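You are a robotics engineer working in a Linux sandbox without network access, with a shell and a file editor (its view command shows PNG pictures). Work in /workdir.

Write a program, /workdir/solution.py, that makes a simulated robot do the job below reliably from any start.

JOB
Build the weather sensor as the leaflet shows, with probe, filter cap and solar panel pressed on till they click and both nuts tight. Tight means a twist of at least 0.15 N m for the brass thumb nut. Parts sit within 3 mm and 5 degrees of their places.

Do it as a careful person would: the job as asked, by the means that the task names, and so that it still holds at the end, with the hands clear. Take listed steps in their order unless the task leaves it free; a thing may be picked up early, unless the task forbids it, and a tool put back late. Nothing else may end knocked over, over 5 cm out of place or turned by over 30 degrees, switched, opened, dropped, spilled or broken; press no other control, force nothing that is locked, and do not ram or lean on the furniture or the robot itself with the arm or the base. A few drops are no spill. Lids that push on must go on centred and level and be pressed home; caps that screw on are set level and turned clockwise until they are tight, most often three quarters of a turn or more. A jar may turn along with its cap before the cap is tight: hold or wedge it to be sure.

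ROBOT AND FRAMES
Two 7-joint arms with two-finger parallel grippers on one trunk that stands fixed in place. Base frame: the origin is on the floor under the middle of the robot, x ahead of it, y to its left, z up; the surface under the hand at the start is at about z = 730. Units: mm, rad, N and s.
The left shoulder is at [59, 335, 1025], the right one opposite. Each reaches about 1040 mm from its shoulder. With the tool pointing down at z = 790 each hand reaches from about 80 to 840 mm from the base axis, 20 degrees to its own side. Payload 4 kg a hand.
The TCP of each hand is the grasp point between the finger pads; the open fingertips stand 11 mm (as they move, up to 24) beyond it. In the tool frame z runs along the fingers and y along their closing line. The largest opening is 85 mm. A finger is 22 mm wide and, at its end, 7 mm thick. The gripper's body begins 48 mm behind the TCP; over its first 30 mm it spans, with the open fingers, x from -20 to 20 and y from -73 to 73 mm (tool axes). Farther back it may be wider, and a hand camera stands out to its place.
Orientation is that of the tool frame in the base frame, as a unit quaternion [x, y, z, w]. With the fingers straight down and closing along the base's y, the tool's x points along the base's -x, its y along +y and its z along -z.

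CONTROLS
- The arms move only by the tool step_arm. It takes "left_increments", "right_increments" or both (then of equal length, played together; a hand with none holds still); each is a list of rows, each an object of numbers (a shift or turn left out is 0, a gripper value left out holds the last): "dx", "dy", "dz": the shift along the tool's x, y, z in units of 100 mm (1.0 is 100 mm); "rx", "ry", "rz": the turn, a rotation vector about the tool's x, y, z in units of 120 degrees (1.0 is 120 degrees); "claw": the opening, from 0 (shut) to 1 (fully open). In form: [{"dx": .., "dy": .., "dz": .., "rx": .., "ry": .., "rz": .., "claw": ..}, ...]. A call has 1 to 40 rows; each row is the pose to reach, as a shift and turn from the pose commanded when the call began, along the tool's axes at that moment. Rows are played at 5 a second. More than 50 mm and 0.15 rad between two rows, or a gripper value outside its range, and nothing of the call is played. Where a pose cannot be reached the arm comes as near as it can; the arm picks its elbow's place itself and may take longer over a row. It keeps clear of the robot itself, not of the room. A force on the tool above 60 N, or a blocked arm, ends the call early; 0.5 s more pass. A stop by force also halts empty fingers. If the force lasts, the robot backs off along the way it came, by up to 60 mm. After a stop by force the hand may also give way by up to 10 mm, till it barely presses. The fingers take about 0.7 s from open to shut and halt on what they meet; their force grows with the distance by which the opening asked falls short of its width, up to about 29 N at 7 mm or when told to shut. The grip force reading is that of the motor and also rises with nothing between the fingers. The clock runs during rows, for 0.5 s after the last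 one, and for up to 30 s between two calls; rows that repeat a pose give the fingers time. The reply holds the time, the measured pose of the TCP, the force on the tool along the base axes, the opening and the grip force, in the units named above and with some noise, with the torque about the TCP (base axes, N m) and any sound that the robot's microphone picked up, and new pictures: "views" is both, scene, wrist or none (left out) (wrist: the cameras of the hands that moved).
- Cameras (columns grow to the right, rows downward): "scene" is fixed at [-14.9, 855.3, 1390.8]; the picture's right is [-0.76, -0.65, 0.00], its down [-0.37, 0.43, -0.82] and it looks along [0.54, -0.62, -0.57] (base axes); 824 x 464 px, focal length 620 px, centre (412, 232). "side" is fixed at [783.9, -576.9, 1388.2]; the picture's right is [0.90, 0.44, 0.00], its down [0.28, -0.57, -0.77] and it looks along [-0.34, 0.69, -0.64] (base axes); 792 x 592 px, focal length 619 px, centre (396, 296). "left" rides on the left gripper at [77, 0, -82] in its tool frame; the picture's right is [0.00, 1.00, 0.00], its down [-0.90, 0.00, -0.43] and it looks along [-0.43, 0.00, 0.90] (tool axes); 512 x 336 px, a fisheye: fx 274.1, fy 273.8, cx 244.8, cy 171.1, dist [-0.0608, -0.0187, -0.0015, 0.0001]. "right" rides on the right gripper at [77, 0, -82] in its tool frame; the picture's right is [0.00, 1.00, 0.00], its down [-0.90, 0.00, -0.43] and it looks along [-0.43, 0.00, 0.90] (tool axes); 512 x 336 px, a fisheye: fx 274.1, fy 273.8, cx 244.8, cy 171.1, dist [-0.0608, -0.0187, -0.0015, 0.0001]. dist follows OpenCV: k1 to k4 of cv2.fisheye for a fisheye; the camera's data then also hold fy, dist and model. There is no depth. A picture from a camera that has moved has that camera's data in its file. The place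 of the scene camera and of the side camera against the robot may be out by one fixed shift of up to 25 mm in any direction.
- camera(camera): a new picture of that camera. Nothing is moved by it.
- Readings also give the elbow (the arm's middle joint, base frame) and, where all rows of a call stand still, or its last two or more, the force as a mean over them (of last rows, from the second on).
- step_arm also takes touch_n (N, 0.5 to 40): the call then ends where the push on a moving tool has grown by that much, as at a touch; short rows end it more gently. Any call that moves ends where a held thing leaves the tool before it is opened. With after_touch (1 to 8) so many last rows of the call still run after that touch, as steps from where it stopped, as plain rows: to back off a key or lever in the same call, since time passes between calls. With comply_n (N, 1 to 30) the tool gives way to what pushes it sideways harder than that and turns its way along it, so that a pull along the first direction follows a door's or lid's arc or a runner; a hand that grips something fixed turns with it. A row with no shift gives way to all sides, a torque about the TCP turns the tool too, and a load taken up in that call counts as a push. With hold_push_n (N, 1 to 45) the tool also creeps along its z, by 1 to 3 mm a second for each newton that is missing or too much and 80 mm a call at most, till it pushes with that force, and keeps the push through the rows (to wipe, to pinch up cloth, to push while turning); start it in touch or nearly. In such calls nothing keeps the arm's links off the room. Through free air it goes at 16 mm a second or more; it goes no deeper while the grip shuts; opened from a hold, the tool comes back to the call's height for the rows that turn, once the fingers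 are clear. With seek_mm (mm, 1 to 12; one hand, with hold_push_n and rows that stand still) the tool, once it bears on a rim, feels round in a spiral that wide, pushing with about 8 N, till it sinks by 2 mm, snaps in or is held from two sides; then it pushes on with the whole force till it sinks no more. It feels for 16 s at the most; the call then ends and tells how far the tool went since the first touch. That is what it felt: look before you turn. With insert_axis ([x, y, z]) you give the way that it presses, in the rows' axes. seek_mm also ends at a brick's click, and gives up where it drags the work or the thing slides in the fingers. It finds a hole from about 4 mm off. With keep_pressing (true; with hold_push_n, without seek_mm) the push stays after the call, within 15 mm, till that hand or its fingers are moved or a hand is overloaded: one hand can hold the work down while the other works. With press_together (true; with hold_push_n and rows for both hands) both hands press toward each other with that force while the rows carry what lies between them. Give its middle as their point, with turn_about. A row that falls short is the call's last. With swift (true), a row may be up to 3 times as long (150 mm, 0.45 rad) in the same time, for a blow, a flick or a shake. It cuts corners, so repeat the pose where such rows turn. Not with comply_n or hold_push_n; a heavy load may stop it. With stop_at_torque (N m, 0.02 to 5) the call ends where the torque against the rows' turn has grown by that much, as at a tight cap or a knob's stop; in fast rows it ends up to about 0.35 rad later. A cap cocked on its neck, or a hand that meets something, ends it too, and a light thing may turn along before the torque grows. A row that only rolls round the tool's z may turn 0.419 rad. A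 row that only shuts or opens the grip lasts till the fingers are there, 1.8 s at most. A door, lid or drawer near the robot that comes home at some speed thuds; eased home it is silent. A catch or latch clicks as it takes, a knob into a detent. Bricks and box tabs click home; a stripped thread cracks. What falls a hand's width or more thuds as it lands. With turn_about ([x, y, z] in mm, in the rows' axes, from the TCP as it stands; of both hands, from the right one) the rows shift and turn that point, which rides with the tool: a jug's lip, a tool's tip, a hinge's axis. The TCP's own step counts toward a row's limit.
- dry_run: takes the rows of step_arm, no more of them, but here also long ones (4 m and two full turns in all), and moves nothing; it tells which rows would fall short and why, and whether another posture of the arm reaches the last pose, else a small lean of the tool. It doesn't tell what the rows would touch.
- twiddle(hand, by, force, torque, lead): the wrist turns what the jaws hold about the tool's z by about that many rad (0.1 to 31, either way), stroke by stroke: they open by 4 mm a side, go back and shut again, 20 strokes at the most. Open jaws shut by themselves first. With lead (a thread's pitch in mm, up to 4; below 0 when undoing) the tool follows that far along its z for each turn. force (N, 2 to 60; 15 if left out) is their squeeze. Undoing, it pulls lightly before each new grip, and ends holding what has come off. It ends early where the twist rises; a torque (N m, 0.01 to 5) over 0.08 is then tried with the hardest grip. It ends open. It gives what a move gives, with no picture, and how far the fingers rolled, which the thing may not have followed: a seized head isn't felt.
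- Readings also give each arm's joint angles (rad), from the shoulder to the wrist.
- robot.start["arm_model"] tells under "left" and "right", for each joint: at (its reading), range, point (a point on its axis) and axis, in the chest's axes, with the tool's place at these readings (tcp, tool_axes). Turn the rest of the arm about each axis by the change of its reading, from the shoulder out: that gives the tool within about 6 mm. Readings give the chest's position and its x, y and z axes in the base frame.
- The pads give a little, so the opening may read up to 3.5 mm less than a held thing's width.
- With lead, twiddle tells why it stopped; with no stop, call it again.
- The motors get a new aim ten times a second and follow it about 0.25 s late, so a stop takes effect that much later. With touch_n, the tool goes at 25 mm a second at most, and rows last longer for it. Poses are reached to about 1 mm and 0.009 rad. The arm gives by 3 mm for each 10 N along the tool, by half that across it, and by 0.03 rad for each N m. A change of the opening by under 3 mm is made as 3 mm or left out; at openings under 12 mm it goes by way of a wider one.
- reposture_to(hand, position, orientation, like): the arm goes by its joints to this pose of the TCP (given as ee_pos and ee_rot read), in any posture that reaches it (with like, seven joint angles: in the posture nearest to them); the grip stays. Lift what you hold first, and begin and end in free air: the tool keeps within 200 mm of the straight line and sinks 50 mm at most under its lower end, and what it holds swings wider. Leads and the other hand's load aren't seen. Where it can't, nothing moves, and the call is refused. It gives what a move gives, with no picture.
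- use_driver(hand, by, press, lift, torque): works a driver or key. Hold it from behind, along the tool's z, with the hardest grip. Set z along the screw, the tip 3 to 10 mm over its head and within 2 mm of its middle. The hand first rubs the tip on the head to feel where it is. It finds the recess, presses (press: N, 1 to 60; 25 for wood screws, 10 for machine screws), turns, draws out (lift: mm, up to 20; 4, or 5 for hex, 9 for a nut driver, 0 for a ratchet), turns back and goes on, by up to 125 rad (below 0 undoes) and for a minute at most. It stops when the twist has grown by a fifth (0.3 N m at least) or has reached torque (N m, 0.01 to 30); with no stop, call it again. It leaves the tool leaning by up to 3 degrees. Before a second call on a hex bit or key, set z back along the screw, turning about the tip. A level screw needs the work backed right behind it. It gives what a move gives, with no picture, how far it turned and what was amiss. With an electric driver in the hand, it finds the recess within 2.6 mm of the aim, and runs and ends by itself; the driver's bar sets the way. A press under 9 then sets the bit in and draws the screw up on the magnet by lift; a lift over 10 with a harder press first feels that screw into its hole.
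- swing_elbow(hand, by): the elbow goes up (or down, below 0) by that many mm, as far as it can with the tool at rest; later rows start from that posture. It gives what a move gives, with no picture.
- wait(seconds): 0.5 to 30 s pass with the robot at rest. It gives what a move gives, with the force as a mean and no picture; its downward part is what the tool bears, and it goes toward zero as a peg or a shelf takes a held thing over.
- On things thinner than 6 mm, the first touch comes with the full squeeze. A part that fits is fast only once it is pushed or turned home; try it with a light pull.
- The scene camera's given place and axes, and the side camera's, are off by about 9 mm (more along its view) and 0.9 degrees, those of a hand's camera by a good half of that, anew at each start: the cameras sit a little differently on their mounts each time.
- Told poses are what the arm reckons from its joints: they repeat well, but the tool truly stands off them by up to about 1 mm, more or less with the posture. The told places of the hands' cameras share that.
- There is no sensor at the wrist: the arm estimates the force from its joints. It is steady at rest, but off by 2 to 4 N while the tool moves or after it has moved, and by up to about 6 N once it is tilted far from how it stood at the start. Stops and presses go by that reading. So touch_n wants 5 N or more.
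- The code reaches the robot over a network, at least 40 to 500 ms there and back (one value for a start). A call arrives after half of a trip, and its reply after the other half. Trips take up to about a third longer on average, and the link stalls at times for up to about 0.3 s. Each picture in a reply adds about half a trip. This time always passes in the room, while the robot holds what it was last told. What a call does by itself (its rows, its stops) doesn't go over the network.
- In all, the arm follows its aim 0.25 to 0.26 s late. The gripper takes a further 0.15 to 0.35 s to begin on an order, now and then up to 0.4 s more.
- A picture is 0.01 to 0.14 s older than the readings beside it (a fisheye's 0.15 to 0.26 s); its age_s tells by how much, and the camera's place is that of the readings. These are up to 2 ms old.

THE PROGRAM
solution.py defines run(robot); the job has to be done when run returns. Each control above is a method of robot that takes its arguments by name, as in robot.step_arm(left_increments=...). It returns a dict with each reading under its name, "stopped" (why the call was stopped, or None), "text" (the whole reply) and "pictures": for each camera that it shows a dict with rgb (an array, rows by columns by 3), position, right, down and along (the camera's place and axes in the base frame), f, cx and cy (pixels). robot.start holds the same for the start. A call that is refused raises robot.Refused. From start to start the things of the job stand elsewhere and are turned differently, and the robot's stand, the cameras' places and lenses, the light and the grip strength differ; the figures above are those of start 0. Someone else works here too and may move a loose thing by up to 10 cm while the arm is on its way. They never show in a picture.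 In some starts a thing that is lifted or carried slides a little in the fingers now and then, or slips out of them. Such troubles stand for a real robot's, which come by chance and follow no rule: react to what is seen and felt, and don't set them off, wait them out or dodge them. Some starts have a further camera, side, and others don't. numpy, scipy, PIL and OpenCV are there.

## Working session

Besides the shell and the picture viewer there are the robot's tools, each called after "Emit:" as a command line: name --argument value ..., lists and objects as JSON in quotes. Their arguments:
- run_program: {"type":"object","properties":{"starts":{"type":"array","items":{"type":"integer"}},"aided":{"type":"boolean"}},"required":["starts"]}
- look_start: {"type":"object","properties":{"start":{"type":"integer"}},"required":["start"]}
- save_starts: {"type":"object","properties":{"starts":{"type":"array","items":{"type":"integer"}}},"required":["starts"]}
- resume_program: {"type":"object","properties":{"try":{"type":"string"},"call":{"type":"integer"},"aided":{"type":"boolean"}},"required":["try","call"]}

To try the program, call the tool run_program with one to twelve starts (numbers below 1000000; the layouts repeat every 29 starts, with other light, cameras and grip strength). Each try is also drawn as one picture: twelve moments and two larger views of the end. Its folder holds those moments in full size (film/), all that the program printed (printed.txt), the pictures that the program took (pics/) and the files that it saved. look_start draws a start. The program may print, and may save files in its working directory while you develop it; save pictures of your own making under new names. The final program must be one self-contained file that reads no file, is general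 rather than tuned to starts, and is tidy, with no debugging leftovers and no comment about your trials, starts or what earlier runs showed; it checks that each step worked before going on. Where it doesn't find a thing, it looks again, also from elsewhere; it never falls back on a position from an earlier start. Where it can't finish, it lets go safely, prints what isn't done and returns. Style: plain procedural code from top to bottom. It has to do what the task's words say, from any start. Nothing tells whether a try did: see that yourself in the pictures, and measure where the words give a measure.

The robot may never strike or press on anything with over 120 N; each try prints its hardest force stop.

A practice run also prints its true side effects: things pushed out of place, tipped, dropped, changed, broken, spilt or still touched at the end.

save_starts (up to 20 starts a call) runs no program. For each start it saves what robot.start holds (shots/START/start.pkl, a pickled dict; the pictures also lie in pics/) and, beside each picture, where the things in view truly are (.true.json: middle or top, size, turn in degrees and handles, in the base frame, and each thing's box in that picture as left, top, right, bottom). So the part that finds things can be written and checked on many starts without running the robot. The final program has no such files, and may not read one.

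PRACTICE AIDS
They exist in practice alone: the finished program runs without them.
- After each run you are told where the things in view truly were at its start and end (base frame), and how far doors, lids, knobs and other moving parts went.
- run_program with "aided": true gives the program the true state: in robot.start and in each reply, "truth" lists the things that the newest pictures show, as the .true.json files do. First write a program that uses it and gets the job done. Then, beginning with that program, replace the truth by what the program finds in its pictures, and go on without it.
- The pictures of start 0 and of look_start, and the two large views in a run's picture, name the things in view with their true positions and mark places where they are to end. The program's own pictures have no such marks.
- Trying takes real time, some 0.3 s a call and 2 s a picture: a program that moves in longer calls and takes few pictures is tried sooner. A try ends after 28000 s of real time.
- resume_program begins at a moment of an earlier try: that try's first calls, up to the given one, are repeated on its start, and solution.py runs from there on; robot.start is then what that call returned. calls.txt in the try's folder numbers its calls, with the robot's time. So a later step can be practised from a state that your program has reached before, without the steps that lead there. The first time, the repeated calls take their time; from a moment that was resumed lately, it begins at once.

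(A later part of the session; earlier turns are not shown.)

```bash
cd /workdir && ls && ls tries 2>/dev/null | tail -20; wc -l src/*.py; cat dev/build.py; nproc; free -g
```

```text
dev
pics
runs
shots
solution.py
src
start0
tmp
   58 src/10_geometry.py
  160 src/20_models.py
  228 src/30_vision.py
  253 src/40_finding.py
  169 src/50_motion.py
  166 src/60_planning.py
  152 src/70_looking.py
  126 src/80_handling.py
  341 src/90_building.py
 1653 total
import sys,glob,base64,zlib
a=dict(x.split('=') for x in sys.argv[1:] if '=' in x)
s=''.join(open(f).read() for f in sorted(glob.glob('/workdir/src/*.py')))
s+=open('/workdir/dev/hooks.py').read()
s+='LIMIT=%s\n'%a.get('limit',4500)
s+='STOP_AT=%s\nRESUME=%r\n'%(a.get('stop',99),base64.b64encode(zlib.compress(open(a['resume'],'rb').read())).decode() if 'resume' in a else None)
if 'extra' in a:s+=open(a['extra']).read()
open('/workdir/solution.py','w').write(s);compile(s,'solution.py','exec')
2
               total        used        free      shared  buff/cache   available
Mem:               3           0           2           0           1           3
Swap:              0           0           0
```

```bash
cd /workdir && cat src/10_geometry.py src/20_models.py src/30_vision.py
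```

```text
import contextlib
import functools
import itertools
import math
import re

import cv2
import numpy as np
from numpy.linalg import inv, norm
from scipy.spatial.transform import Rotation

# ---------------------------------------------------------------- geometry
# A pose is a 4 x 4 matrix. Lengths are in mm.

UP = np.array([0.0, 0.0, 1.0])


def frame(at=(0, 0, 0), axes=np.eye(3)):
    pose = np.eye(4)
    pose[:3, :3], pose[:3, 3] = axes, at
    return pose


def shift(x=0.0, y=0.0, z=0.0):
    return frame((x, y, z))


def turn(axis, degrees):
    vector = np.eye(3)["xyz".index(axis)] * math.radians(degrees)
    return frame(axes=cv2.Rodrigues(vector)[0])


def from_step(step):
    """The pose that a shift and a rotation vector (six numbers) stand for."""
    return frame(step[:3], cv2.Rodrigues(np.array(step[3:], float))[0])


def to_step(pose):
    return np.r_[pose[:3, 3], Rotation.from_matrix(pose[:3, :3]).as_rotvec()]


def carry(pose, points):
    return np.asarray(points) @ pose[:3, :3].T + pose[:3, 3]


def unit(vectors):
    return vectors / (norm(vectors, axis=-1, keepdims=True) + 1e-12)


def angle(a, b):
    """Degrees between two unit vectors."""
    return math.degrees(math.acos(min(1.0, max(-1.0, float(a @ b)))))


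def heading(pose):
    return math.degrees(math.atan2(pose[1, 0], pose[0, 0]))


# ---------------------------------------------------------------- shapes
# Every thing is a few boxes and round pieces that stand along its z axis.

TABLE_Z = 730.0
BOARD_Z = TABLE_Z + 10.8
BOARD_SIZE = np.array([320.0, 796.0])
ROD_X = 34.0
ROD_TOP = 106.0
COLOURS = ("dark", "blue", "brass")


def piece(shape, colour, z, size, top_size=None, at=(0, 0), rounded=0, mark=False):
    """A box or a round piece between two heights. A mark is only an outline: a hole's rim or a print."""
    sizes = [np.broadcast_to(s, 2) / 2 for s in (size, size if top_size is None else top_size)]
    return dict(shape=shape, colour=colour, z=np.broadcast_to(z, 2), halves=sizes, at=np.array(at),
                rounded=rounded, mark=mark)


def rings(solid, count):
    """The corners of a piece's lower and upper outline."""
    around = np.arange(count) * 2 * math.pi / count
    corners = np.c_[np.cos(around), np.sin(around)]
    if solid["shape"] == "box":
        corners = np.array([[1, 1], [-1, 1], [-1, -1], [1, -1]])
    return [np.c_[corners * half + solid["at"], np.full(len(corners), z)]
            for half, z in zip(solid["halves"], solid["z"])]


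def dotted(start, end, gap, margin=0.0):
    """Rows of point and direction along a straight edge."""
    length = norm(end - start) - 2 * margin
    count = max(1, round(length / gap))
    along = margin + (np.arange(count) + 0.5) / count * length
    return np.c_[start + along[:, None] * unit(end - start), np.tile(unit(end - start), (count, 1))]


def outside(planes, points):
    """How far each point lies outside the nearest piece; below zero it is inside."""
    return ((planes[..., :3] @ points.T) - planes[..., 3:]).max(axis=1).min(axis=0)


def shape(solids, gap):
    """Edge points, bounding planes and coloured surface points of a list of pieces."""
    edges, marks, planes, skin = [], [np.zeros((0, 6))], [], []
    for solid in solids:
        girth = 2 * math.pi * solid["halves"][0].mean()
        step = min(gap, girth / 16)
        low, high = rings(solid, round(girth / step))
        lines = marks if solid["mark"] else edges
        for ring in (high,) if solid["mark"] else (low, high):
            if solid["shape"] == "round":
                lines.append(np.c_[ring, unit(np.roll(ring, -1, 0) - np.roll(ring, 1, 0))])
            else:
                lines += [dotted(ring[i - 1], ring[i], step, solid["rounded"] + 0.5) for i in range(4)]
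        if solid["mark"]:
            continue
        if solid["shape"] == "box" and not solid["rounded"]:
            edges += [dotted(a, b, step) for a, b in zip(low, high)]
        low, high = rings(solid, 12)
        normals = unit(np.cross(np.roll(low, -1, 0) - low, high - low))
        sides = np.tile(np.c_[normals, (normals * low).sum(1)], (12 // len(low), 1))
        planes.append(np.vstack([sides, [0, 0, -1, -solid["z"][0]], [0, 0, 1, solid["z"][1]]]))
        if solid["colour"]:
            for share in (0.08, 0.5, 0.92):
                ring = low + share * (high - low)
                ring = np.vstack([ring, (ring + np.roll(ring, 1, 0)) / 2]) if len(ring) == 4 else ring
                ring -= 0.15 * (ring - ring.mean(0))
                skin.append(np.c_[ring, np.full(len(ring), COLOURS.index(solid["colour"]))])
    edges = np.vstack(edges)
    middle = UP * (edges[:, 2].min() + edges[:, 2].max()) / 2
    rounds = [s for s in solids if s["shape"] == "round" and not s["mark"]]
    hull = [dotted(a, b, 5)[:, :3] for s in rounds for a, b in zip(*rings(s, 6))]
    hull = np.vstack([edges[:, :3]] + hull)
    return dict(edges=edges, marks=np.vstack(marks), planes=np.array(planes), skin=np.vstack(skin) if skin else None,
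                gap=gap, rounds=rounds, hull=hull, middle=middle, radius=norm(hull - middle, axis=1).max())


def on_both_rods(*args, **kwargs):
    return [piece(*args, at=(x, 0), **kwargs) for x in (-ROD_X, ROD_X)]


SHAPES = {
    "board": shape([piece("box", None, (0, BOARD_Z - TABLE_Z), BOARD_SIZE)], 10),
    "foot": shape([piece("box", None, (0, 8), 116, rounded=10), piece("box", None, (8, 11), 88, rounded=6),
                   piece("box", None, (11, 20), (20.7, 17.5)), piece("box", None, 20, (16.7, 13.5), mark=True)]
                  + on_both_rods("round", None, (11, 30), 12.5) + on_both_rods("round", None, (30, 105), 5), 4),
    "rod tips": shape(on_both_rods("round", None, (ROD_TOP - 0.1, ROD_TOP), 4.2), 1.5),
    "plate": shape([piece("box", None, (0, 2.8), 112, rounded=1), piece("box", None, (2.8, 13.2), 112, 88),
                    piece("box", None, (13.2, 22.2), (45, 61)), piece("box", None, 22.2, (40, 56), mark=True)]
                   + on_both_rods("round", None, 13.2, 6.6, mark=True), 4),
    "roof": shape([piece("box", None, (0, 2.8), 124, rounded=1), piece("box", None, (2.8, 13.4), 124, 100),
                   piece("box", None, (13.4, 25.4), (22.7, 34.7)), piece("box", None, 25.4, (18.7, 30.7), mark=True)]
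                  + on_both_rods("round", None, 13.4, 6.2, mark=True), 4),
    "probe": shape([piece("box", "blue", (0, 10), (16, 13)), piece("round", "blue", (10, 31.5), 15.7),
                    piece("round", "dark", (31.5, 44), 9.6), piece("box", None, 44.2, 3.8, mark=True)], 1.5),
    "cap": shape([piece("round", "brass", (0, 19.5), 16), piece("round", None, 0, 10.4, mark=True)], 1.5),
    "spacer": shape([piece("round", "dark", (0, 18), 12.5)]
                    + [piece("round", None, z, 6.2, mark=True) for z in (0, 18)], 1.5),
    "nut": shape([piece("round", None, (0, 4), 12), piece("round", "brass", (4, 14), 22.8)]
                 + [piece("round", None, z, bore, mark=True) for z, bore in ((0, 7.2), (14, 5.7))], 1.5),
    "panel": shape([piece("box", None, (0, 16), (18, 30)), piece("box", "dark", (16, 22), (40, 70))]
                   + [piece("box", None, 22, (17.6, 15.7), at=(x, y), mark=True)
                      for x in (-9.4, 9.4) for y in (-25.35, -8.45, 8.45, 25.35)], 4),
}


def fingertip(opening):
    """How far the fingertips stand beyond the TCP."""
    return float(np.interp(opening, [0, 15, 30, 45, 60, 72, 85], [24, 24.1, 23.3, 21.6, 18.9, 15.6, 11]))


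def hand_pieces(opening):
    """The gripper in the tool's axes; the last piece is its camera."""
    tip, half = fingertip(opening), opening / 2
    solids = [piece("box", None, (-100, -48), (40, 152)), piece("box", None, (-150, -80), (108, 90), at=(-8, 0)),
              piece("round", None, (-310, -150), 110)]
    for side in (-1, 1):
        solids += [piece("box", None, (tip - 8, tip), (22, 7), at=(0, side * (half + 3.5))),
                   piece("box", None, (tip - 38, tip - 8), (22, 13), at=(0, side * (half + 6.5))),
                   piece("box", None, (-48, tip - 38), (34, 36), at=(0, side * (half + 18)))]
    return solids + [piece("box", None, (-130, -79), (46, 50), at=(82, 0))]


@functools.cache
def hand_shape(opening):
    return shape(hand_pieces(opening), 12)


@functools.cache
def hand_points(opening):
    """Points all over the side of the gripper that faces the work, and over what the fingers sweep as they shut."""
    points = [hand_shape(opening)["hull"]]
    for solid in hand_pieces(opening) + hand_pieces(max(0, opening - 11))[3:9:3]:
        gap = 3 if solid["z"][1] > -10 else 5.5
        spans = [at + np.linspace(-half, half, math.ceil(2 * half / gap) + 1)
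                 for at, half in zip(solid["at"], solid["halves"][1])]
        if solid["shape"] == "box":
            points.append(np.array(list(itertools.product(*spans, solid["z"][1:]))))
    return np.vstack(points)


def moved_planes(pose, planes):
    normals = planes[..., :3] @ pose[:3, :3].T
    return np.concatenate([normals, planes[..., 3:] + normals @ pose[:3, 3:]], axis=-1)


def members(part):
    """A part and those that are built on it (its riders), each with its pose in the base frame."""
    riders = [dict(kind=part["kind"], pose=np.eye(4))] + part.get("riders", [])
    return [dict(kind=rider["kind"], pose=part["pose"] @ rider["pose"]) for rider in riders]


def middle(part):
    return carry(part["pose"], SHAPES[part["kind"]]["middle"])


def turned_over(part):
    return dict(part, pose=part["pose"] @ frame(2 * SHAPES[part["kind"]]["middle"]) @ turn("x", 180))


# ---------------------------------------------------------------- fitting shapes to pictures


def ramp(values, low, high):
    return np.clip((values - low) / (high - low), 0, 1)


def colour_maps(soft):
    """For each pixel, how much it looks like each of COLOURS, whatever the camera's cast and brightness."""
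    pixels = soft[:200:3, 70:440:3].reshape(-1, 3)
    level = np.median(pixels.max(1))
    greys = pixels[(pixels.min(1) > 0.72 * pixels.max(1)) & (pixels.max(1) > 0.6 * level) & (pixels.max(1) < 250)]
    if len(greys) > 100:
        cast = np.median(greys / greys.mean(1, keepdims=True), axis=0)
        soft, level = soft / cast, (level + np.median(greys)) / 2
    red, green, blue = soft.transpose(2, 0, 1)
    total, value = soft.sum(2) + 25, soft.max(2)
    warm, teal = (red - blue) / total, (green - (red + blue) / 2) / total
    dark = ramp(value / level, 0.8, 0.55) * ramp((green - red) / total, 0.085, 0.05) * ramp(warm, 0.13, 0.07)
    sky = ramp(warm, -0.08, -0.15) * ramp(teal, 0.045, 0.02) * ramp((green - red) / total, 0.015, 0.04)
    return np.dstack([dark, sky, ramp(warm, 0.08, 0.16)]).astype(np.float32)


def make_view(hand, picture, tool, opening):
    soft = cv2.GaussianBlur(picture["rgb"].astype(np.float32), (0, 0), 0.7)
    return dict(hand=hand, lens=picture, tool=tool, opening=round(opening), soft=soft, colours=colour_maps(soft),
                load=None)


def camera(job, view):
    return view["tool"] @ job["mount"][view["hand"]]


def project(view, points):
    """Pixels of points that are given in the axes of a hand's fisheye camera."""
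    lens = view["lens"]
    across = np.hypot(points[..., 0], points[..., 1]) + 1e-9
    theta = np.arctan2(across, points[..., 2])
    scale = theta * np.polyval([*lens["dist"][::-1], 1], np.minimum(theta, 1.3) ** 2) / across
    return points[..., :2] * scale[..., None] * [lens["f"], lens["fy"]] + [lens["cx"], lens["cy"]]


def pixels_of(job, view, points):
    return project(view, carry(inv(camera(job, view)), points))


def in_picture(view, pixels):
    lens, size = view["lens"], np.array(view["soft"].shape[1::-1])
    in_circle = norm(pixels - [lens["cx"], lens["cy"]], axis=-1) < 0.94 * lens["f"]
    return in_circle & (pixels > 3).all(-1) & (pixels < size - 4).all(-1)


def read(image, pixels, method=cv2.INTER_LINEAR):
    return cv2.remap(image, pixels.astype(np.float32), None, method, borderMode=cv2.BORDER_REPLICATE)


def hidden(planes, eye, points):
    """Whether the line from the eye to each point passes through one of the pieces."""
    at_eye = (planes[..., :3] @ eye - planes[..., 3] + 0.15)[..., None]
    at_point = planes[..., :3] @ points.T - planes[..., 3:] + 0.15
    crossing = at_eye / (at_eye - at_point + 1e-12)
    enters = np.where(at_eye > 0, np.where(at_point > 0, 2, crossing), 0).max(1)
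    leaves = np.where((at_eye <= 0) & (at_point > 0), crossing, 1).min(1)
    return (enters < leaves).any(0)


def in_sight(job, view, points, parts):
    """Whether each point is in the picture and neither the hand, its load nor one of parts covers it."""
    eye, centre = camera(job, view)[:3, 3], points.mean(0)
    spread = norm(points - centre, axis=1).max()
    planes = [moved_planes(view["tool"], hand_shape(view["opening"])["planes"][:-1]) + [0, 0, 0, 1.0]]
    for part in parts + ([view["load"]] if view["load"] else []):
        off_line = norm(np.cross(middle(part) - eye, unit(centre - eye)))
        if off_line < spread + SHAPES[part["kind"]]["radius"]:
            planes.append(moved_planes(part["pose"], SHAPES[part["kind"]]["planes"]))
    return in_picture(view, pixels_of(job, view, points)) & ~hidden(np.vstack(planes), eye, points)


def visible_edges(job, view, part, others):
    """The edge points of a part and of what is built on it, in its own axes, that a view should show."""
    form = SHAPES[part["kind"]]
    eye = carry(inv(part["pose"]), camera(job, view)[:3, 3])
    edges = [form["edges"], form["marks"][abs(unit(eye - form["marks"][:, :3])[:, 2]) > 0.3]]
    for solid in form["rounds"]:
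        toward, radius = eye[:2] - solid["at"], solid["halves"][0][0]
        for side in (-1, 1) if norm(toward) > 2 * radius else ():
            around = math.atan2(toward[1], toward[0]) + side * math.acos(radius / norm(toward))
            at = solid["at"] + radius * np.array([math.cos(around), math.sin(around)])
            foreshortened = min(form["gap"], radius) * norm(eye - solid["z"][1] * UP) / norm(toward)
            edges.append(dotted(np.r_[at, solid["z"][0]], np.r_[at, solid["z"][1]], foreshortened))
    edges, group = np.vstack(edges), members(part)
    edges = [edges[in_sight(job, view, carry(part["pose"], edges[:, :3]), others + group)]]
    for rider, member in zip(part.get("riders", []), group[1:]):
        more = visible_edges(job, view, member, others + [other for other in group if other is not member])
        edges.append(np.c_[carry(rider["pose"], more[:, :3]), more[:, 3:] @ rider["pose"][:3, :3].T])
    return np.vstack(edges)


def edge_pixels(view, to_camera, edges):
    """For each edge point: its pixel, and the edge's direction and normal in the picture."""
    pixels = project(view, carry(to_camera, edges[:, :3]))
    along = unit(project(view, carry(to_camera, edges[:, :3] + 0.1 * edges[:, 3:])) - pixels)
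    return pixels, along, along[:, ::-1] * [1, -1]


def find_edges(view, to_camera, edges, reach):
    """For each edge point: its pixel, its normal, how far along that the picture has an edge, and how clearly."""
    pixels, along, normals = edge_pixels(view, to_camera, edges)
    offsets = np.arange(-reach - 1, reach + 1.01, 0.5)
    lines = pixels[:, None] + offsets[:, None] * normals[:, None]
    before, centre, after = (read(view["soft"], lines + k * along[:, None], cv2.INTER_CUBIC) for k in (-1, 0, 1))
    profile = (before + centre + after) / 3
    slope = norm(profile[:, 2:] - profile[:, :-2], axis=2)
    left, peak, right = slope[:, :-2], slope[:, 1:-1], slope[:, 2:]
    square_on = peak ** 2 / (peak ** 2 + norm(after - before, axis=2)[:, 2:-2] ** 2 + 1e-6)
    clarity = square_on * peak ** 2 / (peak ** 2 + 8 ** 2) * (peak >= left) * (peak > right)
    offsets = offsets[2:-2]
    best = np.arange(len(edges)), (clarity * peak ** 0.25 * np.exp(-0.5 * (offsets / reach) ** 2)).argmax(1)
    fraction = np.clip((left - right)[best] / ((left - 2 * peak + right)[best] - 1e-6), -1, 1)
    return pixels, normals, offsets[best[1]] + fraction / 4, clarity[best]


def edge_equations(job, view, part, edges, reach):
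    """Weighted equations (slopes, misses) for the small step of a part that lays its edges on the picture's."""
    to_camera = inv(camera(job, view)) @ part["pose"]
    pixels, normals, misses, clarity = find_edges(view, to_camera, edges, reach)
    points = edges[:, :3]
    motions = np.stack([np.broadcast_to(a, points.shape) for a in np.eye(3)] + [np.cross(a, points) for a in np.eye(3)])
    slopes = ((project(view, carry(to_camera, points + 1e-4 * motions)) - pixels) * normals).sum(2).T / 1e-4
    weight = np.sqrt(clarity) / (1 + (3 * misses / reach) ** 2) / 0.5
    return slopes * weight[:, None], misses * weight


def adjoint(pose):
    """Turns a small step in a pose's own axes into the same step in the axes that the pose is given in."""
    axes = pose[:3, :3]
    return np.block([[axes, np.cross(pose[:3, 3], axes.T).T], [np.zeros((3, 3)), axes]])


def fit(job, views, part, others, freedom, reaches=(6, 4, 3, 2, 2), axes=np.eye(3)):
    """Refine a part's pose. Freedom is how far it may be off, along and about the axes (the base's, by default)."""
    part = dict(part)
    pivot = frame(middle(part), axes)
    local, step = inv(pivot) @ part["pose"], np.zeros(6)
    for count, reach in enumerate(reaches):
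        if count % 3 == 0:
            sights = [(view, visible_edges(job, view, part, others)) for view in views]
        normal, pull = np.diag(1 / np.square(freedom)), -step / np.square(freedom)
        for view, edges in sights:
            if len(edges):
                slopes, misses = edge_equations(job, view, part, edges, reach)
                slopes = slopes @ adjoint(inv(local))
                normal, pull = normal + slopes.T @ slopes, pull + slopes.T @ misses
        step = step + np.linalg.solve(normal, pull)
        part["pose"] = pivot @ from_step(step) @ local
    return part


def support(job, views, part, others):
    """The share, from 0 to 1, of a part's edges that the views show where its pose puts them."""
    found = []
    for view in views:
        edges = visible_edges(job, view, part, others)
        if len(edges):
            _, _, misses, clarity = find_edges(view, inv(camera(job, view)) @ part["pose"], edges, 1.5)
            found.extend(clarity * np.exp(-0.5 * (misses / 0.8) ** 2))
    return sum(found) / max(len(found), 20)


def best_fit(job, views, part, others, freedom, offsets, axes=np.eye(3)):
    """The best of the fits that begin at some offsets (along and about the axes) from a part's pose, with a score."""
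    pivot, tries = frame(middle(part), axes), []
    for offset in offsets:
        guess = dict(part, pose=pivot @ offset @ inv(pivot) @ part["pose"])
        fitted = fit(job, views, guess, others, freedom, (4, 3, 2, 2), axes)
        tries.append(dict(fitted, score=support(job, views, fitted, others)))
    return max(tries, key=lambda tried: tried["score"])


def plug_contrast(job, views, probe, others):
    """How strongly the views show those edges of the probe that tell how it is turned."""
    steps = [0.0]
    for view in views:
        edges = visible_edges(job, view, probe, others)
        edges = edges[(edges[:, 2] < 9.9) | (edges[:, 2] > 44.1)]
        if len(edges):
            pixels, along, normals = edge_pixels(view, inv(camera(job, view)) @ probe["pose"], edges)
            sides = read(view["soft"], pixels + np.array([normals, along, -normals, -along]) / 2, cv2.INTER_CUBIC)
            steps.extend(np.subtract(*norm(sides[:2] - sides[2:], axis=2)))
    return np.mean(steps)


def best_spin(job, views, probe, others, freedom, spins, axes=np.eye(3)):
    """The probe, spun about its axis by that one of some angles with which its plug best matches the views."""
    tries = [fit(job, views, dict(probe, pose=probe["pose"] @ turn("z", spin)), others, freedom, (3, 2, 1.5), axes)
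             for spin in spins]
    return max(tries, key=lambda tried: plug_contrast(job, views, tried, others))


def calibrate(job, views, parts, reaches):
    """Adjust how the cameras sit on the hands, together with the parts' poses, till all views agree."""
    hands = list(HANDS)
    freedom = np.concatenate([[5, 5, 5, 0.02, 0.02, 0.02]] * 2 + [[20, 20, 3, 0.05, 0.05, 0.2]] * len(parts))
    for reach in reaches:
        normal, pull = np.diag(1 / freedom ** 2), np.zeros(len(freedom))
        for index, part in enumerate(parts):
            own = np.arange(6) + 12 + 6 * index
            if part["kind"] in ("board", "foot"):
                lifted = part["pose"][2, 3] - (TABLE_Z if part["kind"] == "board" else BOARD_Z)
                stiffness = 1 / np.square([0.05, 0.0005, 0.0005])
                normal[own[2:5], own[2:5]] += stiffness
                pull[own[2:5]] -= stiffness * [lifted, part["pose"][2, 1], -part["pose"][2, 0]]
            for view in views:
                edges = visible_edges(job, view, part, [other for other in parts if other is not part])
                edges = edges[norm(carry(part["pose"], edges[:, :3]) - camera(job, view)[:3, 3], axis=1) < 450]
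                if len(edges):
                    slopes, misses = edge_equations(job, view, part, edges, reach)
                    slopes = np.c_[-slopes @ adjoint(inv(part["pose"]) @ camera(job, view)), slopes]
                    both = np.r_[np.arange(6) + 6 * hands.index(view["hand"]), own]
                    normal[np.ix_(both, both)] += slopes.T @ slopes
                    pull[both] += slopes.T @ misses
        steps = np.linalg.solve(normal, pull).reshape(-1, 6)
        for hand, step in zip(hands, steps):
            job["mount"][hand] = job["mount"][hand] @ from_step(step)
        for part, step in zip(parts, steps[2:]):
            part["pose"] = part["pose"] @ from_step(step)
```

```bash
cd /workdir && cat src/40_finding.py src/50_motion.py
```

```text
# ---------------------------------------------------------------- finding the parts

PITCH = 2.0
SQUARES = ("foot", "roof", "plate")
LOOSE = [6, 6, 3, 0.3, 0.3, 0.3]
STANDING = [10, 10, 0.05, 0.0005, 0.0005, 0.3]
SURE, DOUBTFUL = 0.5, 0.3
# Parts with faint edges count as seen with less support than the others.
FAINT = {"probe": 0.22, "panel": 0.22}
NEARBY = [shift(x, y) @ turn("z", yaw) for yaw in (0, -3, 3) for x, y in ((0, 0), (-3, -3), (-3, 3), (3, -3), (3, 3))]
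# The width of the spot of colour that gives a small part away, and the heights over the board to seek it at.
SPOTS = {"panel": (36, (3, 20)), "nut": (20, (1, 11)), "cap": (16, (1, 11)), "probe": (10, (1, 8, 27, 38)),
         "spacer": (12, (1, 11))}
# The lower face of these parts shows a dark stripe: the cap's bore, the wall of the nut's collar. For each: the heights
# of its two faces, the radii between which the stripe lies, and the share by which it is darker at the least.
STRIPES = {"cap": ((-0.3, 19.8), (-7, 7), 0.3), "nut": ((3.7, 14.3), (3, 9.5), 0.05)}


def grid(centre, size, pitch=PITCH):
    spans = [c + np.arange(-s / 2, s / 2, pitch) for c, s in zip(centre[:2], np.broadcast_to(size, 2))]
    return np.dstack(np.meshgrid(*spans, [centre[2]], indexing="ij"))


def ground(parts, points):
    """The height of the highest surface, of the table or of one of the parts, at each point's x and y."""
    flat = points.reshape(-1, 3)[:, :2]
    heights = np.full(len(flat), TABLE_Z)
    for part in parts:
        near = norm(flat - middle(part)[:2], axis=1) < SHAPES[part["kind"]]["radius"] + 5
        planes = moved_planes(part["pose"], SHAPES[part["kind"]]["planes"]) + [0, 0, 1e-9, 0]
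        crossing = (planes[..., 3:] - planes[..., :2] @ flat[near].T) / planes[..., 2:3]
        top = np.where(planes[..., 2:3] > 0, crossing, np.inf).min(1)
        bottom = np.where(planes[..., 2:3] < 0, crossing, -np.inf).max(1)
        heights[near] = np.maximum(heights[near], np.where(top > bottom, top, 0).max(0))
    return heights.reshape(points.shape[:-1])


def clearance(parts, points):
    """How far each point is from the nearest of the parts; the board doesn't count."""
    gaps = np.full(len(points), 40.0)
    for part in parts:
        form = SHAPES[part["kind"]]
        near = (norm(points - middle(part), axis=1) < form["radius"] + 40) & (part["kind"] != "board")
        gaps[near] = np.minimum(gaps[near], outside(moved_planes(part["pose"], form["planes"]), points[near]))
    return gaps


def colours_at(view, pixels):
    return read(view["colours"], pixels)


def edges_at(view, pixels):
    """Cosine and sine of twice an edge's direction, scaled by how clear the edge is."""
    by_x, by_y = np.gradient(read(view["soft"], pixels), axis=(0, 1))
    faint = 7 * norm(np.gradient(pixels, axis=0), axis=2, keepdims=True)
    strength = (by_x ** 2 + by_y ** 2).sum(2, keepdims=True)
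    return np.dstack([(by_y ** 2 - by_x ** 2).sum(2), -2 * (by_x * by_y).sum(2)]) / (strength + faint ** 2)


def overhead(job, views, area, parts, reader):
    """Blend what reader takes from each view into a map of a level area; near views count most."""
    coarse = area[2::5, 2::5]
    total, weights = 0, 0.02
    for view in views:
        seen = in_sight(job, view, coarse.reshape(-1, 3), parts).reshape(coarse.shape[:2])
        seen = cv2.resize(cv2.erode(seen.astype(np.float32), None), area.shape[1::-1])
        local = carry(inv(camera(job, view)), area).astype(np.float32)
        weight = (seen * (250 / norm(local, axis=2)) ** 4)[..., None]
        total, weights = total + weight * reader(view, project(view, local)), weights + weight
    return total / weights


def peaks(scores, apart, count):
    """Indices (layer, row, column) of the highest scores that lie some mm apart."""
    best = scores.max(0)
    rows, columns = np.indices(best.shape)
    for _ in range(count):
        row, column = np.unravel_index(best.argmax(), best.shape)
        yield scores[:, row, column].argmax(), row, column
        best = np.where(np.hypot(rows - row, columns - column) * PITCH < apart, -1, best)


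def find_board(job, views):
    area = grid((650, 50, BOARD_Z), (900, 1700))
    blue = overhead(job, views, area, [], colours_at)[..., COLOURS.index("blue")]
    scores = cv2.blur(np.minimum(blue, 0.3), (BOARD_SIZE[::-1] / PITCH).astype(int))
    _, row, column = next(peaks(cv2.GaussianBlur(scores, (0, 0), 4)[None], 0, 1))
    return dict(kind="board", pose=shift(*area[row, column, :2], TABLE_Z))


def nearest_views(job, views, point, others, count=4):
    around = point + 8 * np.vstack([np.eye(3), -np.eye(3)[:2]])
    showing = [view for view in views if in_sight(job, view, around, others).mean() > 0.5]
    return sorted(showing, key=lambda view: norm(camera(job, view)[:3, 3] - point))[:count]


def square_guesses(job, views, kind, area, others):
    """Groups of poses, one group for each place where the pictures show the outline of a square part."""
    edge_map = cv2.GaussianBlur(overhead(job, views, area + UP, others, edges_at), (0, 0), 1.5)
    outline = SHAPES[kind]["edges"][SHAPES[kind]["edges"][:, 2] == 0]
    yaws, scores = range(0, 90, 5), []
    for yaw in yaws:
        cells = (carry(turn("z", yaw), outline[:, :3]) / PITCH).round().astype(int) + 45
        x, y, _ = carry(turn("z", yaw), outline[:, 3:]).T
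        kernels = np.zeros((2, 91, 91))
        kernels[:, cells[:, 0], cells[:, 1]] = x * x - y * y, 2 * x * y
        scores.append(sum(cv2.filter2D(edge_map[..., i], -1, kernels[i], borderType=0) for i in (0, 1)))
    for layer, row, column in peaks(np.array(scores), 50, 7):
        yield [frame(area[row, column]) @ turn("z", yaws[layer] + quarter) for quarter in (0, 90)]


@functools.cache
def attitudes(kind):
    """The ways that a small part may stand, lean or lie."""
    spins = (0, 90) if kind in ("probe", "panel") else (0,)
    tilts = {"panel": (0, 25, 50, 90, 180), "probe": (0, 70, 90, 110), "spacer": (0, 30, 60, 90),
             "cap": (0, 30, 60, 90, 120, 180), "nut": (0, 25, 50, 90, 130, 155, 180)}[kind]
    step = 10 if kind == "panel" else 20
    return [[turn("z", yaw) @ turn("y", tilt) @ turn("z", spin) @ frame(-SHAPES[kind]["middle"])
             for yaw in range(0, 360 if tilt % 180 else spins[-1] + 1, step) for spin in spins] for tilt in tilts]


def resting_guesses(job, views, kind, at, others):
    """The poses, resting on what lies near a spot, in which a small part's edges best match the pictures'."""
    form = SHAPES[kind]
    area = grid(at, 160, 1.0)
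    heights = cv2.erode(ground(others, area).astype(np.float32), None, iterations=2)
    blur = max(1.0, form["radius"] / 18)
    maps = [cv2.GaussianBlur(edges_at(view, pixels_of(job, view, area)), (0, 0), blur) for view in views]
    places = grid(at, 44 if kind in ("probe", "panel") else 20, 2 * blur).reshape(-1, 3)
    guesses = []
    for turns in attitudes(kind):
        tried = []
        for pose in turns:
            hull = carry(pose, form["hull"][::3])
            under = read(heights, (places[:, None] + hull - area[0, 0])[..., 1::-1]) - hull[:, 2]
            places[:, 2] = under.max(1)
            matches, count = 0, 20
            for view, edge_map in zip(views, maps):
                eye = camera(job, view)[:3, 3]
                edges = visible_edges(job, view, dict(kind=kind, pose=frame(at) @ pose), [])[::2]
                if len(edges):
                    rays = places[:, None] + carry(pose, edges[:, :3]) - eye
                    cells = eye + rays * (at[2] - eye[2]) / rays[..., 2:] - area[0, 0]
                    along = edges[:, 3:] @ pose[:3, :3].T
                    x, y, _ = unit(along - along[:, 2:] * (at - eye) / (at - eye)[2]).T
                    matches += (read(edge_map, cells[..., 1::-1]) * np.c_[x * x - y * y, 2 * x * y]).sum((1, 2))
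                    count += len(edges)
            tried.append((np.max(matches) / count, frame(places[np.argmax(matches)]) @ pose))
        guesses += sorted(tried, key=lambda guess: -guess[0])[:2]
    return [pose for _, pose in sorted(guesses, key=lambda guess: -guess[0])[:5]]


def spot_guesses(job, views, kind, area, others):
    """Groups of poses, one group for each spot that has the size and the colour of a small part."""
    width, heights = SPOTS[kind]
    bare_board = cv2.erode((abs(ground(others, area) - BOARD_Z) < 1).astype(np.float32), None, iterations=4)
    scores = []
    for height in heights:
        dark, blue, brass = overhead(job, views, area + height * UP, others, colours_at).transpose(2, 0, 1)
        patch = brass if kind in ("nut", "cap") else np.maximum(dark, bare_board * (1 + dark - blue - brass) / 2)
        if kind == "probe" and height < 5:
            patch = blue
        inner, outer = (cv2.GaussianBlur(patch ** 2, (0, 0), width * share / PITCH) for share in (0.25, 0.9))
        scores.append(inner - 1.2 * outer)
    for layer, row, column in peaks(np.array(scores), width + 4, 5 + 180 // width):
        at = area[row, column] + heights[layer] * UP
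        near = nearest_views(job, views, at, others, 3)
        if near and scores[layer][row, column] > 0.06 and clearance(others, at[None])[0] > 3:
            yield resting_guesses(job, near, kind, at, others)


def hue(job, views, part, others):
    """The share of a part's surface that has its colour, in the view where it glints least."""
    skin = SHAPES[part["kind"]]["skin"]
    if skin is None:
        return 1.0
    points, shares = carry(part["pose"], skin[:, :3]), []
    for view in views:
        colours = colours_at(view, pixels_of(job, view, [points]))[0]
        seen = colours[np.arange(len(skin)), skin[:, 3].astype(int)][in_sight(job, view, points, others)]
        shares.append(seen.sum() / max(len(seen), len(skin) / 2))
    return max(shares, default=0.0)


def score(job, views, part, others):
    faint = 1.2 if part["kind"] in ("probe", "panel") else 1
    return faint * support(job, views, part, others) * ramp(hue(job, views, part, others), 0.2, 0.7)


def end_vote(job, view, part, others):
    """How clearly a view shows a cap's or a nut's ends as its pose has them; below zero, the other way round."""
    faces, radii, least = STRIPES[part["kind"]]
    eye = carry(inv(part["pose"]), camera(job, view)[:3, 3]) - SHAPES[part["kind"]]["middle"]
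    facing, around = unit(eye)[2], math.atan2(eye[1], eye[0]) + np.linspace(-0.6, 0.6, 7)
    outward = np.c_[np.cos(around), np.sin(around), np.zeros(7)]
    if part["kind"] == "nut" and abs(part["pose"][2, 2]) < 0.5:
        points = carry(part["pose"], [2 * outward + (faces[0] - 2) * UP, 2 * outward + (faces[1] + 2) * UP])
        below, above = colours_at(view, pixels_of(job, view, points))[..., COLOURS.index("brass")].mean(1)
        vote = (below - above) * (abs(facing) < 0.3)
    else:
        points = carry(part["pose"], np.linspace(*radii, 20)[:, None, None] * outward + faces[int(facing > 0)] * UP)
        shades = read(view["soft"], pixels_of(job, view, points), cv2.INTER_CUBIC)[..., :2].mean((1, 2)) + 1
        sides = np.minimum(np.maximum.accumulate(shades), np.maximum.accumulate(shades[::-1])[::-1])
        vote = -facing * ramp(abs(facing), 0.3, 0.6) * min(1, (1 - min(shades / sides)) / least - 1)
    return vote * in_sight(job, view, points.reshape(-1, 3), others).all() * (200 / norm(eye)) ** 6


def right_way_round(job, views, part, others):
    """The part as it is, or turned over if the views show its ends so."""
    if part["kind"] not in STRIPES or sum(end_vote(job, view, part, others) for view in views) >= 0:
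        return part
    on_its_rim = part["kind"] == "nut" and abs(part["pose"][2, 2]) < 0.5
    return turned_over(dict(part, pose=part["pose"] @ shift(z=4 * on_its_rim)))


def settle(job, views, part, others):
    """Fit a part freely; if it seems to stand flat, fit it so. The result has a score."""
    part = fit(job, views, part, others, LOOSE, (6, 4, 3, 2, 2) if part["kind"] in SQUARES else (3, 3, 2, 2, 1.5))
    part = right_way_round(job, views, part, others)
    hull = carry(part["pose"], SHAPES[part["kind"]]["hull"])
    gaps = hull[:, 2] - ground(others, hull)
    footprint = cv2.convexHull(hull[gaps < max(2.5, gaps.min() + 0.1), :2].astype(np.float32))
    at_rest = cv2.pointPolygonTest(footprint, middle(part)[:2], True) > -2 and hull[:, 2].min() > TABLE_Z - 3
    part["score"] = score(job, views, part, others) * (1 if at_rest or part["kind"] in SQUARES else 0.75)
    over = turn("x", 0 if part["pose"][2, 2] > 0 else 180)
    centre = SHAPES[part["kind"]]["middle"]
    level = min((TABLE_Z, BOARD_Z, ground(others, middle(part))), key=lambda z: abs(z + centre[2] - middle(part)[2]))
    if abs(part["pose"][2, 2]) > 0.93 and abs(level + centre[2] - middle(part)[2]) < 5:
        flat = shift(*middle(part)[:2], level + centre[2]) @ turn("z", heading(part["pose"])) @ over @ frame(-centre)
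        flat = fit(job, views, dict(part, pose=flat), others, STANDING, (3, 2, 1.5))
        flat["score"] = 1.1 * score(job, views, flat, others)
        part = max(part, flat, key=lambda fitted: fitted["score"])
    return part


def find(job, views, wanted, area, others):
    """Parts of the wanted kinds and counts, as far as the views show them in a level area."""
    found = []
    for kind, count in wanted.items():
        known = others + found
        best = []
        for poses in (square_guesses if kind in SQUARES else spot_guesses)(job, views, kind, area, known):
            near = nearest_views(job, views, poses[0][:3, 3] + 12 * UP, known)
            part = max((settle(job, near, dict(kind=kind, pose=pose), known) for pose in poses), key=lambda p: p["score"])
            best = sorted(best + [part], key=lambda p: -p["score"])
            best = [p for i, p in enumerate(best) if clearance(known + best[:i], middle(p)[None])[0] > 3]
            if sum(p["score"] > SURE for p in best) >= count:
                break
        found += [part for part in best[:count] if part["score"] > DOUBTFUL]
    return found


# ---------------------------------------------------------------- the arms

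HANDS = {"left": 1, "right": -1}
OTHER = {"left": "right", "right": "left"}
UPPER_ARM, FOREARM, WRIST_TO_TCP = 420.8, 314.4, 309.5
TRAVEL_Z = TABLE_Z + 185
GIVE = 0.3


def shoulder(job, hand):
    points = np.array(job["start"]["arm_model"][hand]["point"])
    return np.r_[points[0, :2], points[1, 2]] + job["start"]["chest position"]


def arm_frame(job, hand, at, pointing):
    """With the elbow up: the first six joint angles, and the tool's axes where the seventh is zero."""
    wrist = at - WRIST_TO_TCP * pointing - shoulder(job, hand)
    span, bearing = norm(wrist), math.atan2(wrist[1], wrist[0])
    bend = math.acos(max(-1, min(1, (span ** 2 - UPPER_ARM ** 2 - FOREARM ** 2) / (2 * UPPER_ARM * FOREARM))))
    dip = math.acos(wrist[2] / span) - math.atan2(FOREARM * math.sin(bend), UPPER_ARM + FOREARM * math.cos(bend))
    forearm = turn("z", math.degrees(bearing)) @ turn("y", math.degrees(dip + bend))
    x, y, z = pointing @ forearm[:3, :3]
    twist, flex = math.atan(y / (x + 1e-12)), math.copysign(math.atan2(math.hypot(x, y), z), x)
    axes = forearm @ turn("z", math.degrees(twist)) @ turn("y", math.degrees(flex)) @ turn("z", 180)
    return [-HANDS[hand] * bearing, dip, 0.0, bend, HANDS[hand] * twist, flex], axes


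def posture(job, hand, tool):
    joints, axes = arm_frame(job, hand, tool[:3, 3], tool[:3, 2])
    return np.array(joints + [HANDS[hand] * math.radians(heading(axes.T @ tool))])


def stance(job, hand, at, roll, pointing=-UP):
    """The tool pose at a point with the seventh joint at roll, leaning outward as far as the reach asks."""
    at = np.array(at, float)
    outward = unit((at - shoulder(job, hand)) * [1, 1, 0])
    for lean in np.arange(0, 1.2, 0.01):
        joints, axes = arm_frame(job, hand, at, unit(pointing + lean * outward))
        if joints[3] >= 0.55:
            break
    return frame(at) @ axes @ turn("z", HANDS[hand] * math.degrees(roll))


def rest_place(job, hand):
    return shoulder(job, hand) + [320, 110 * HANDS[hand], -10]


def strain(job, hand, tool):
    """How awkward a tool pose is for an arm; infinite where it is out of reach or too near the resting hand."""
    _, _, _, bend, twist, flex, roll = posture(job, hand, tool)
    apart = norm((carry(tool, np.outer([0, -150, -310], UP)) - rest_place(job, OTHER[hand]))[:, :2], axis=1).min()
    if not (0.42 < bend < 2.4 and abs(flex) < 1.9 and abs(roll) < 2.6 and apart > 230):
        return math.inf
    near_limits = np.maximum(0, [0.7 - bend, bend - 1.9, 0.3 - abs(flex), abs(roll) - 1.8])
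    return near_limits @ [8, 6, 8, 2] + 0.1 * abs(roll) + abs(twist)


def tool_pose(job, hand):
    reply = job["reply"]
    return frame(reply[hand + "_ee_pos"], Rotation.from_quat(reply[hand + "_ee_rot"]).as_matrix())


def play(job, hand, poses, opening=None, **options):
    """Send the tool through poses, one row each, and keep track of the pose that is commanded and of clicks.

    Opening is the width of the fingers for the first row, or a list with a width or None for each row.
    """
    rows = []
    for pose in poses:
        step = to_step(inv(job["aim"][hand]) @ pose) / np.repeat([100, math.radians(120)], 3)
        rows.append(dict(zip(("dx", "dy", "dz", "rx", "ry", "rz"), step.tolist())))
    for row, width in zip(rows, opening if isinstance(opening, list) else [opening]):
        if width is not None:
            row["claw"] = float(np.clip(width / 85, 0, 1))
    reply = job["reply"] = job["robot"].step_arm(**{hand + "_increments": rows}, **options)
    job["clicked"] |= bool(re.search(r"heard:.*(snap|click)", reply["text"]))
    reached = tool_pose(job, hand)
    off = to_step(inv(poses[-1]) @ reached)
    fell_short = norm(off[:3]) > 2.5 + GIVE * 1.5 * options.get("touch_n", 0) or norm(off[3:]) > 0.02
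    if reply["stopped"] and "on the row's line" in reply["text"]:
        in_first_row = "row 1 " in reply["stopped"] or np.allclose(poses[0], poses[-1])
        start, end = (job["aim"][hand], poses[0]) if in_first_row else (poses[0], poses[-1])
        line = to_step(inv(start) @ end)
        reached = start @ from_step(line * ((inv(start) @ reached)[:3, 3] @ line[:3]) / (line[:3] @ line[:3] + 1e-6))
    elif "hold_push_n" in options and not reply["stopped"]:
        reached = reached @ shift(z=GIVE * reply[hand + "_force"][2])
    elif not (reply["stopped"] or fell_short or "out of reach" in reply["text"]):
        reached = poses[-1]
    job["aim"][hand] = reached
    return reply


def between(start, end, pace, turning=0.145):
    """Poses along a straight line, the end included, that are no further apart than a row may be."""
    step = to_step(inv(start) @ end)
    count = max(1, math.ceil(norm(step[:3]) / pace), math.ceil(norm(step[3:]) / turning))
    return [start @ from_step(step * (i + 1) / count) for i in range(count)]


def move(job, hand, goal, pace=35.0, rest=0, **options):
    """Move in a straight line, by pace mm a row, and stand still for some rows."""
    pace = max(pace, norm(goal[:3, 3] - job["aim"][hand][:3, 3]) / (39 - rest))
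    return play(job, hand, between(job["aim"][hand], goal, pace) + [goal] * rest, **options)


def unhindered(reply):
    if reply["stopped"]:
        raise RuntimeError(f"a move was stopped: {reply['stopped']}")
    return reply


def rise(job, hand, by, **options):
    return unhindered(move(job, hand, shift(z=by) @ job["aim"][hand], pace=20, **options))


def lower(job, hand, goal, heights, force):
    """Go straight down through some heights over goal till the tool touches; tell whether it did."""
    reply = play(job, hand, [shift(z=height) @ goal for height in heights], touch_n=force)
    if reply["stopped"] and "as much as was asked" in reply["text"]:
        return True
    unhindered(reply)
    return False


def reposture(job, hand, goal, onward):
    """Go to goal by the joints, with the wrist flexed to the side that suits the onward pose."""
    joints = posture(job, hand, goal)
    flipped = joints - [0, 0, 0, 0, math.copysign(math.pi, joints[4]), 2 * joints[5], math.copysign(math.pi, joints[6])]
    like = min(joints, flipped, key=lambda angles: norm(angles - posture(job, hand, onward)))
    reply = job["reply"] = job["robot"].reposture_to(
        hand=hand, position=goal[:3, 3].tolist(), orientation=Rotation.from_matrix(goal[:3, :3]).as_quat().tolist(),
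        like=like.tolist())
    job["aim"][hand] = tool_pose(job, hand) if reply["stopped"] else goal
    unhindered(reply)


def aloft(job, hand, tool):
    """A tool pose raised clear of everything on the table, and drawn in if the reach asks for that."""
    wrist = carry(tool, -WRIST_TO_TCP * UP) - shoulder(job, hand)
    height = max(wrist[2], TRAVEL_Z + WRIST_TO_TCP * (1 - tool[2, 2]) / 2 - shoulder(job, hand)[2])
    drawn_in = min(1, math.sqrt(720 ** 2 - height ** 2) / norm(wrist[:2]))
    return frame(np.r_[wrist[:2] * drawn_in, height] - wrist) @ tool


def travel(job, hand, goal, **options):
    """Go up, across by the joints, and down to goal."""
    raised, over_goal = aloft(job, hand, job["aim"][hand]), aloft(job, hand, goal)
    if raised[2, 3] > job["aim"][hand][2, 3] + 10:
        unhindered(move(job, hand, raised))
    stops = (raised[:3, 3] + over_goal[:3, 3]) / 2, raised[:3, 3]
    detours = [[stance(job, hand, (*stop[:2], TRAVEL_Z), posture(job, hand, goal)[6] / 2)] for stop in stops]
    for detour in [[], *detours]:
        if norm(to_step(inv(job["aim"][hand]) @ over_goal) * np.repeat([1, 100], 3)) < 15:
            break
        with contextlib.suppress(job["robot"].Refused):
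            for pose in detour:
                reposture(job, hand, pose, pose)
            reposture(job, hand, over_goal, goal)
    else:
        unhindered(move(job, hand, over_goal))
    return unhindered(move(job, hand, goal, **options))


def park(job, hand):
    """Take a hand out of the way, unless it is there."""
    if norm(job["aim"][hand][:3, 3] - rest_place(job, hand)) > 10:
        travel(job, hand, stance(job, hand, rest_place(job, hand), 0.8))
```

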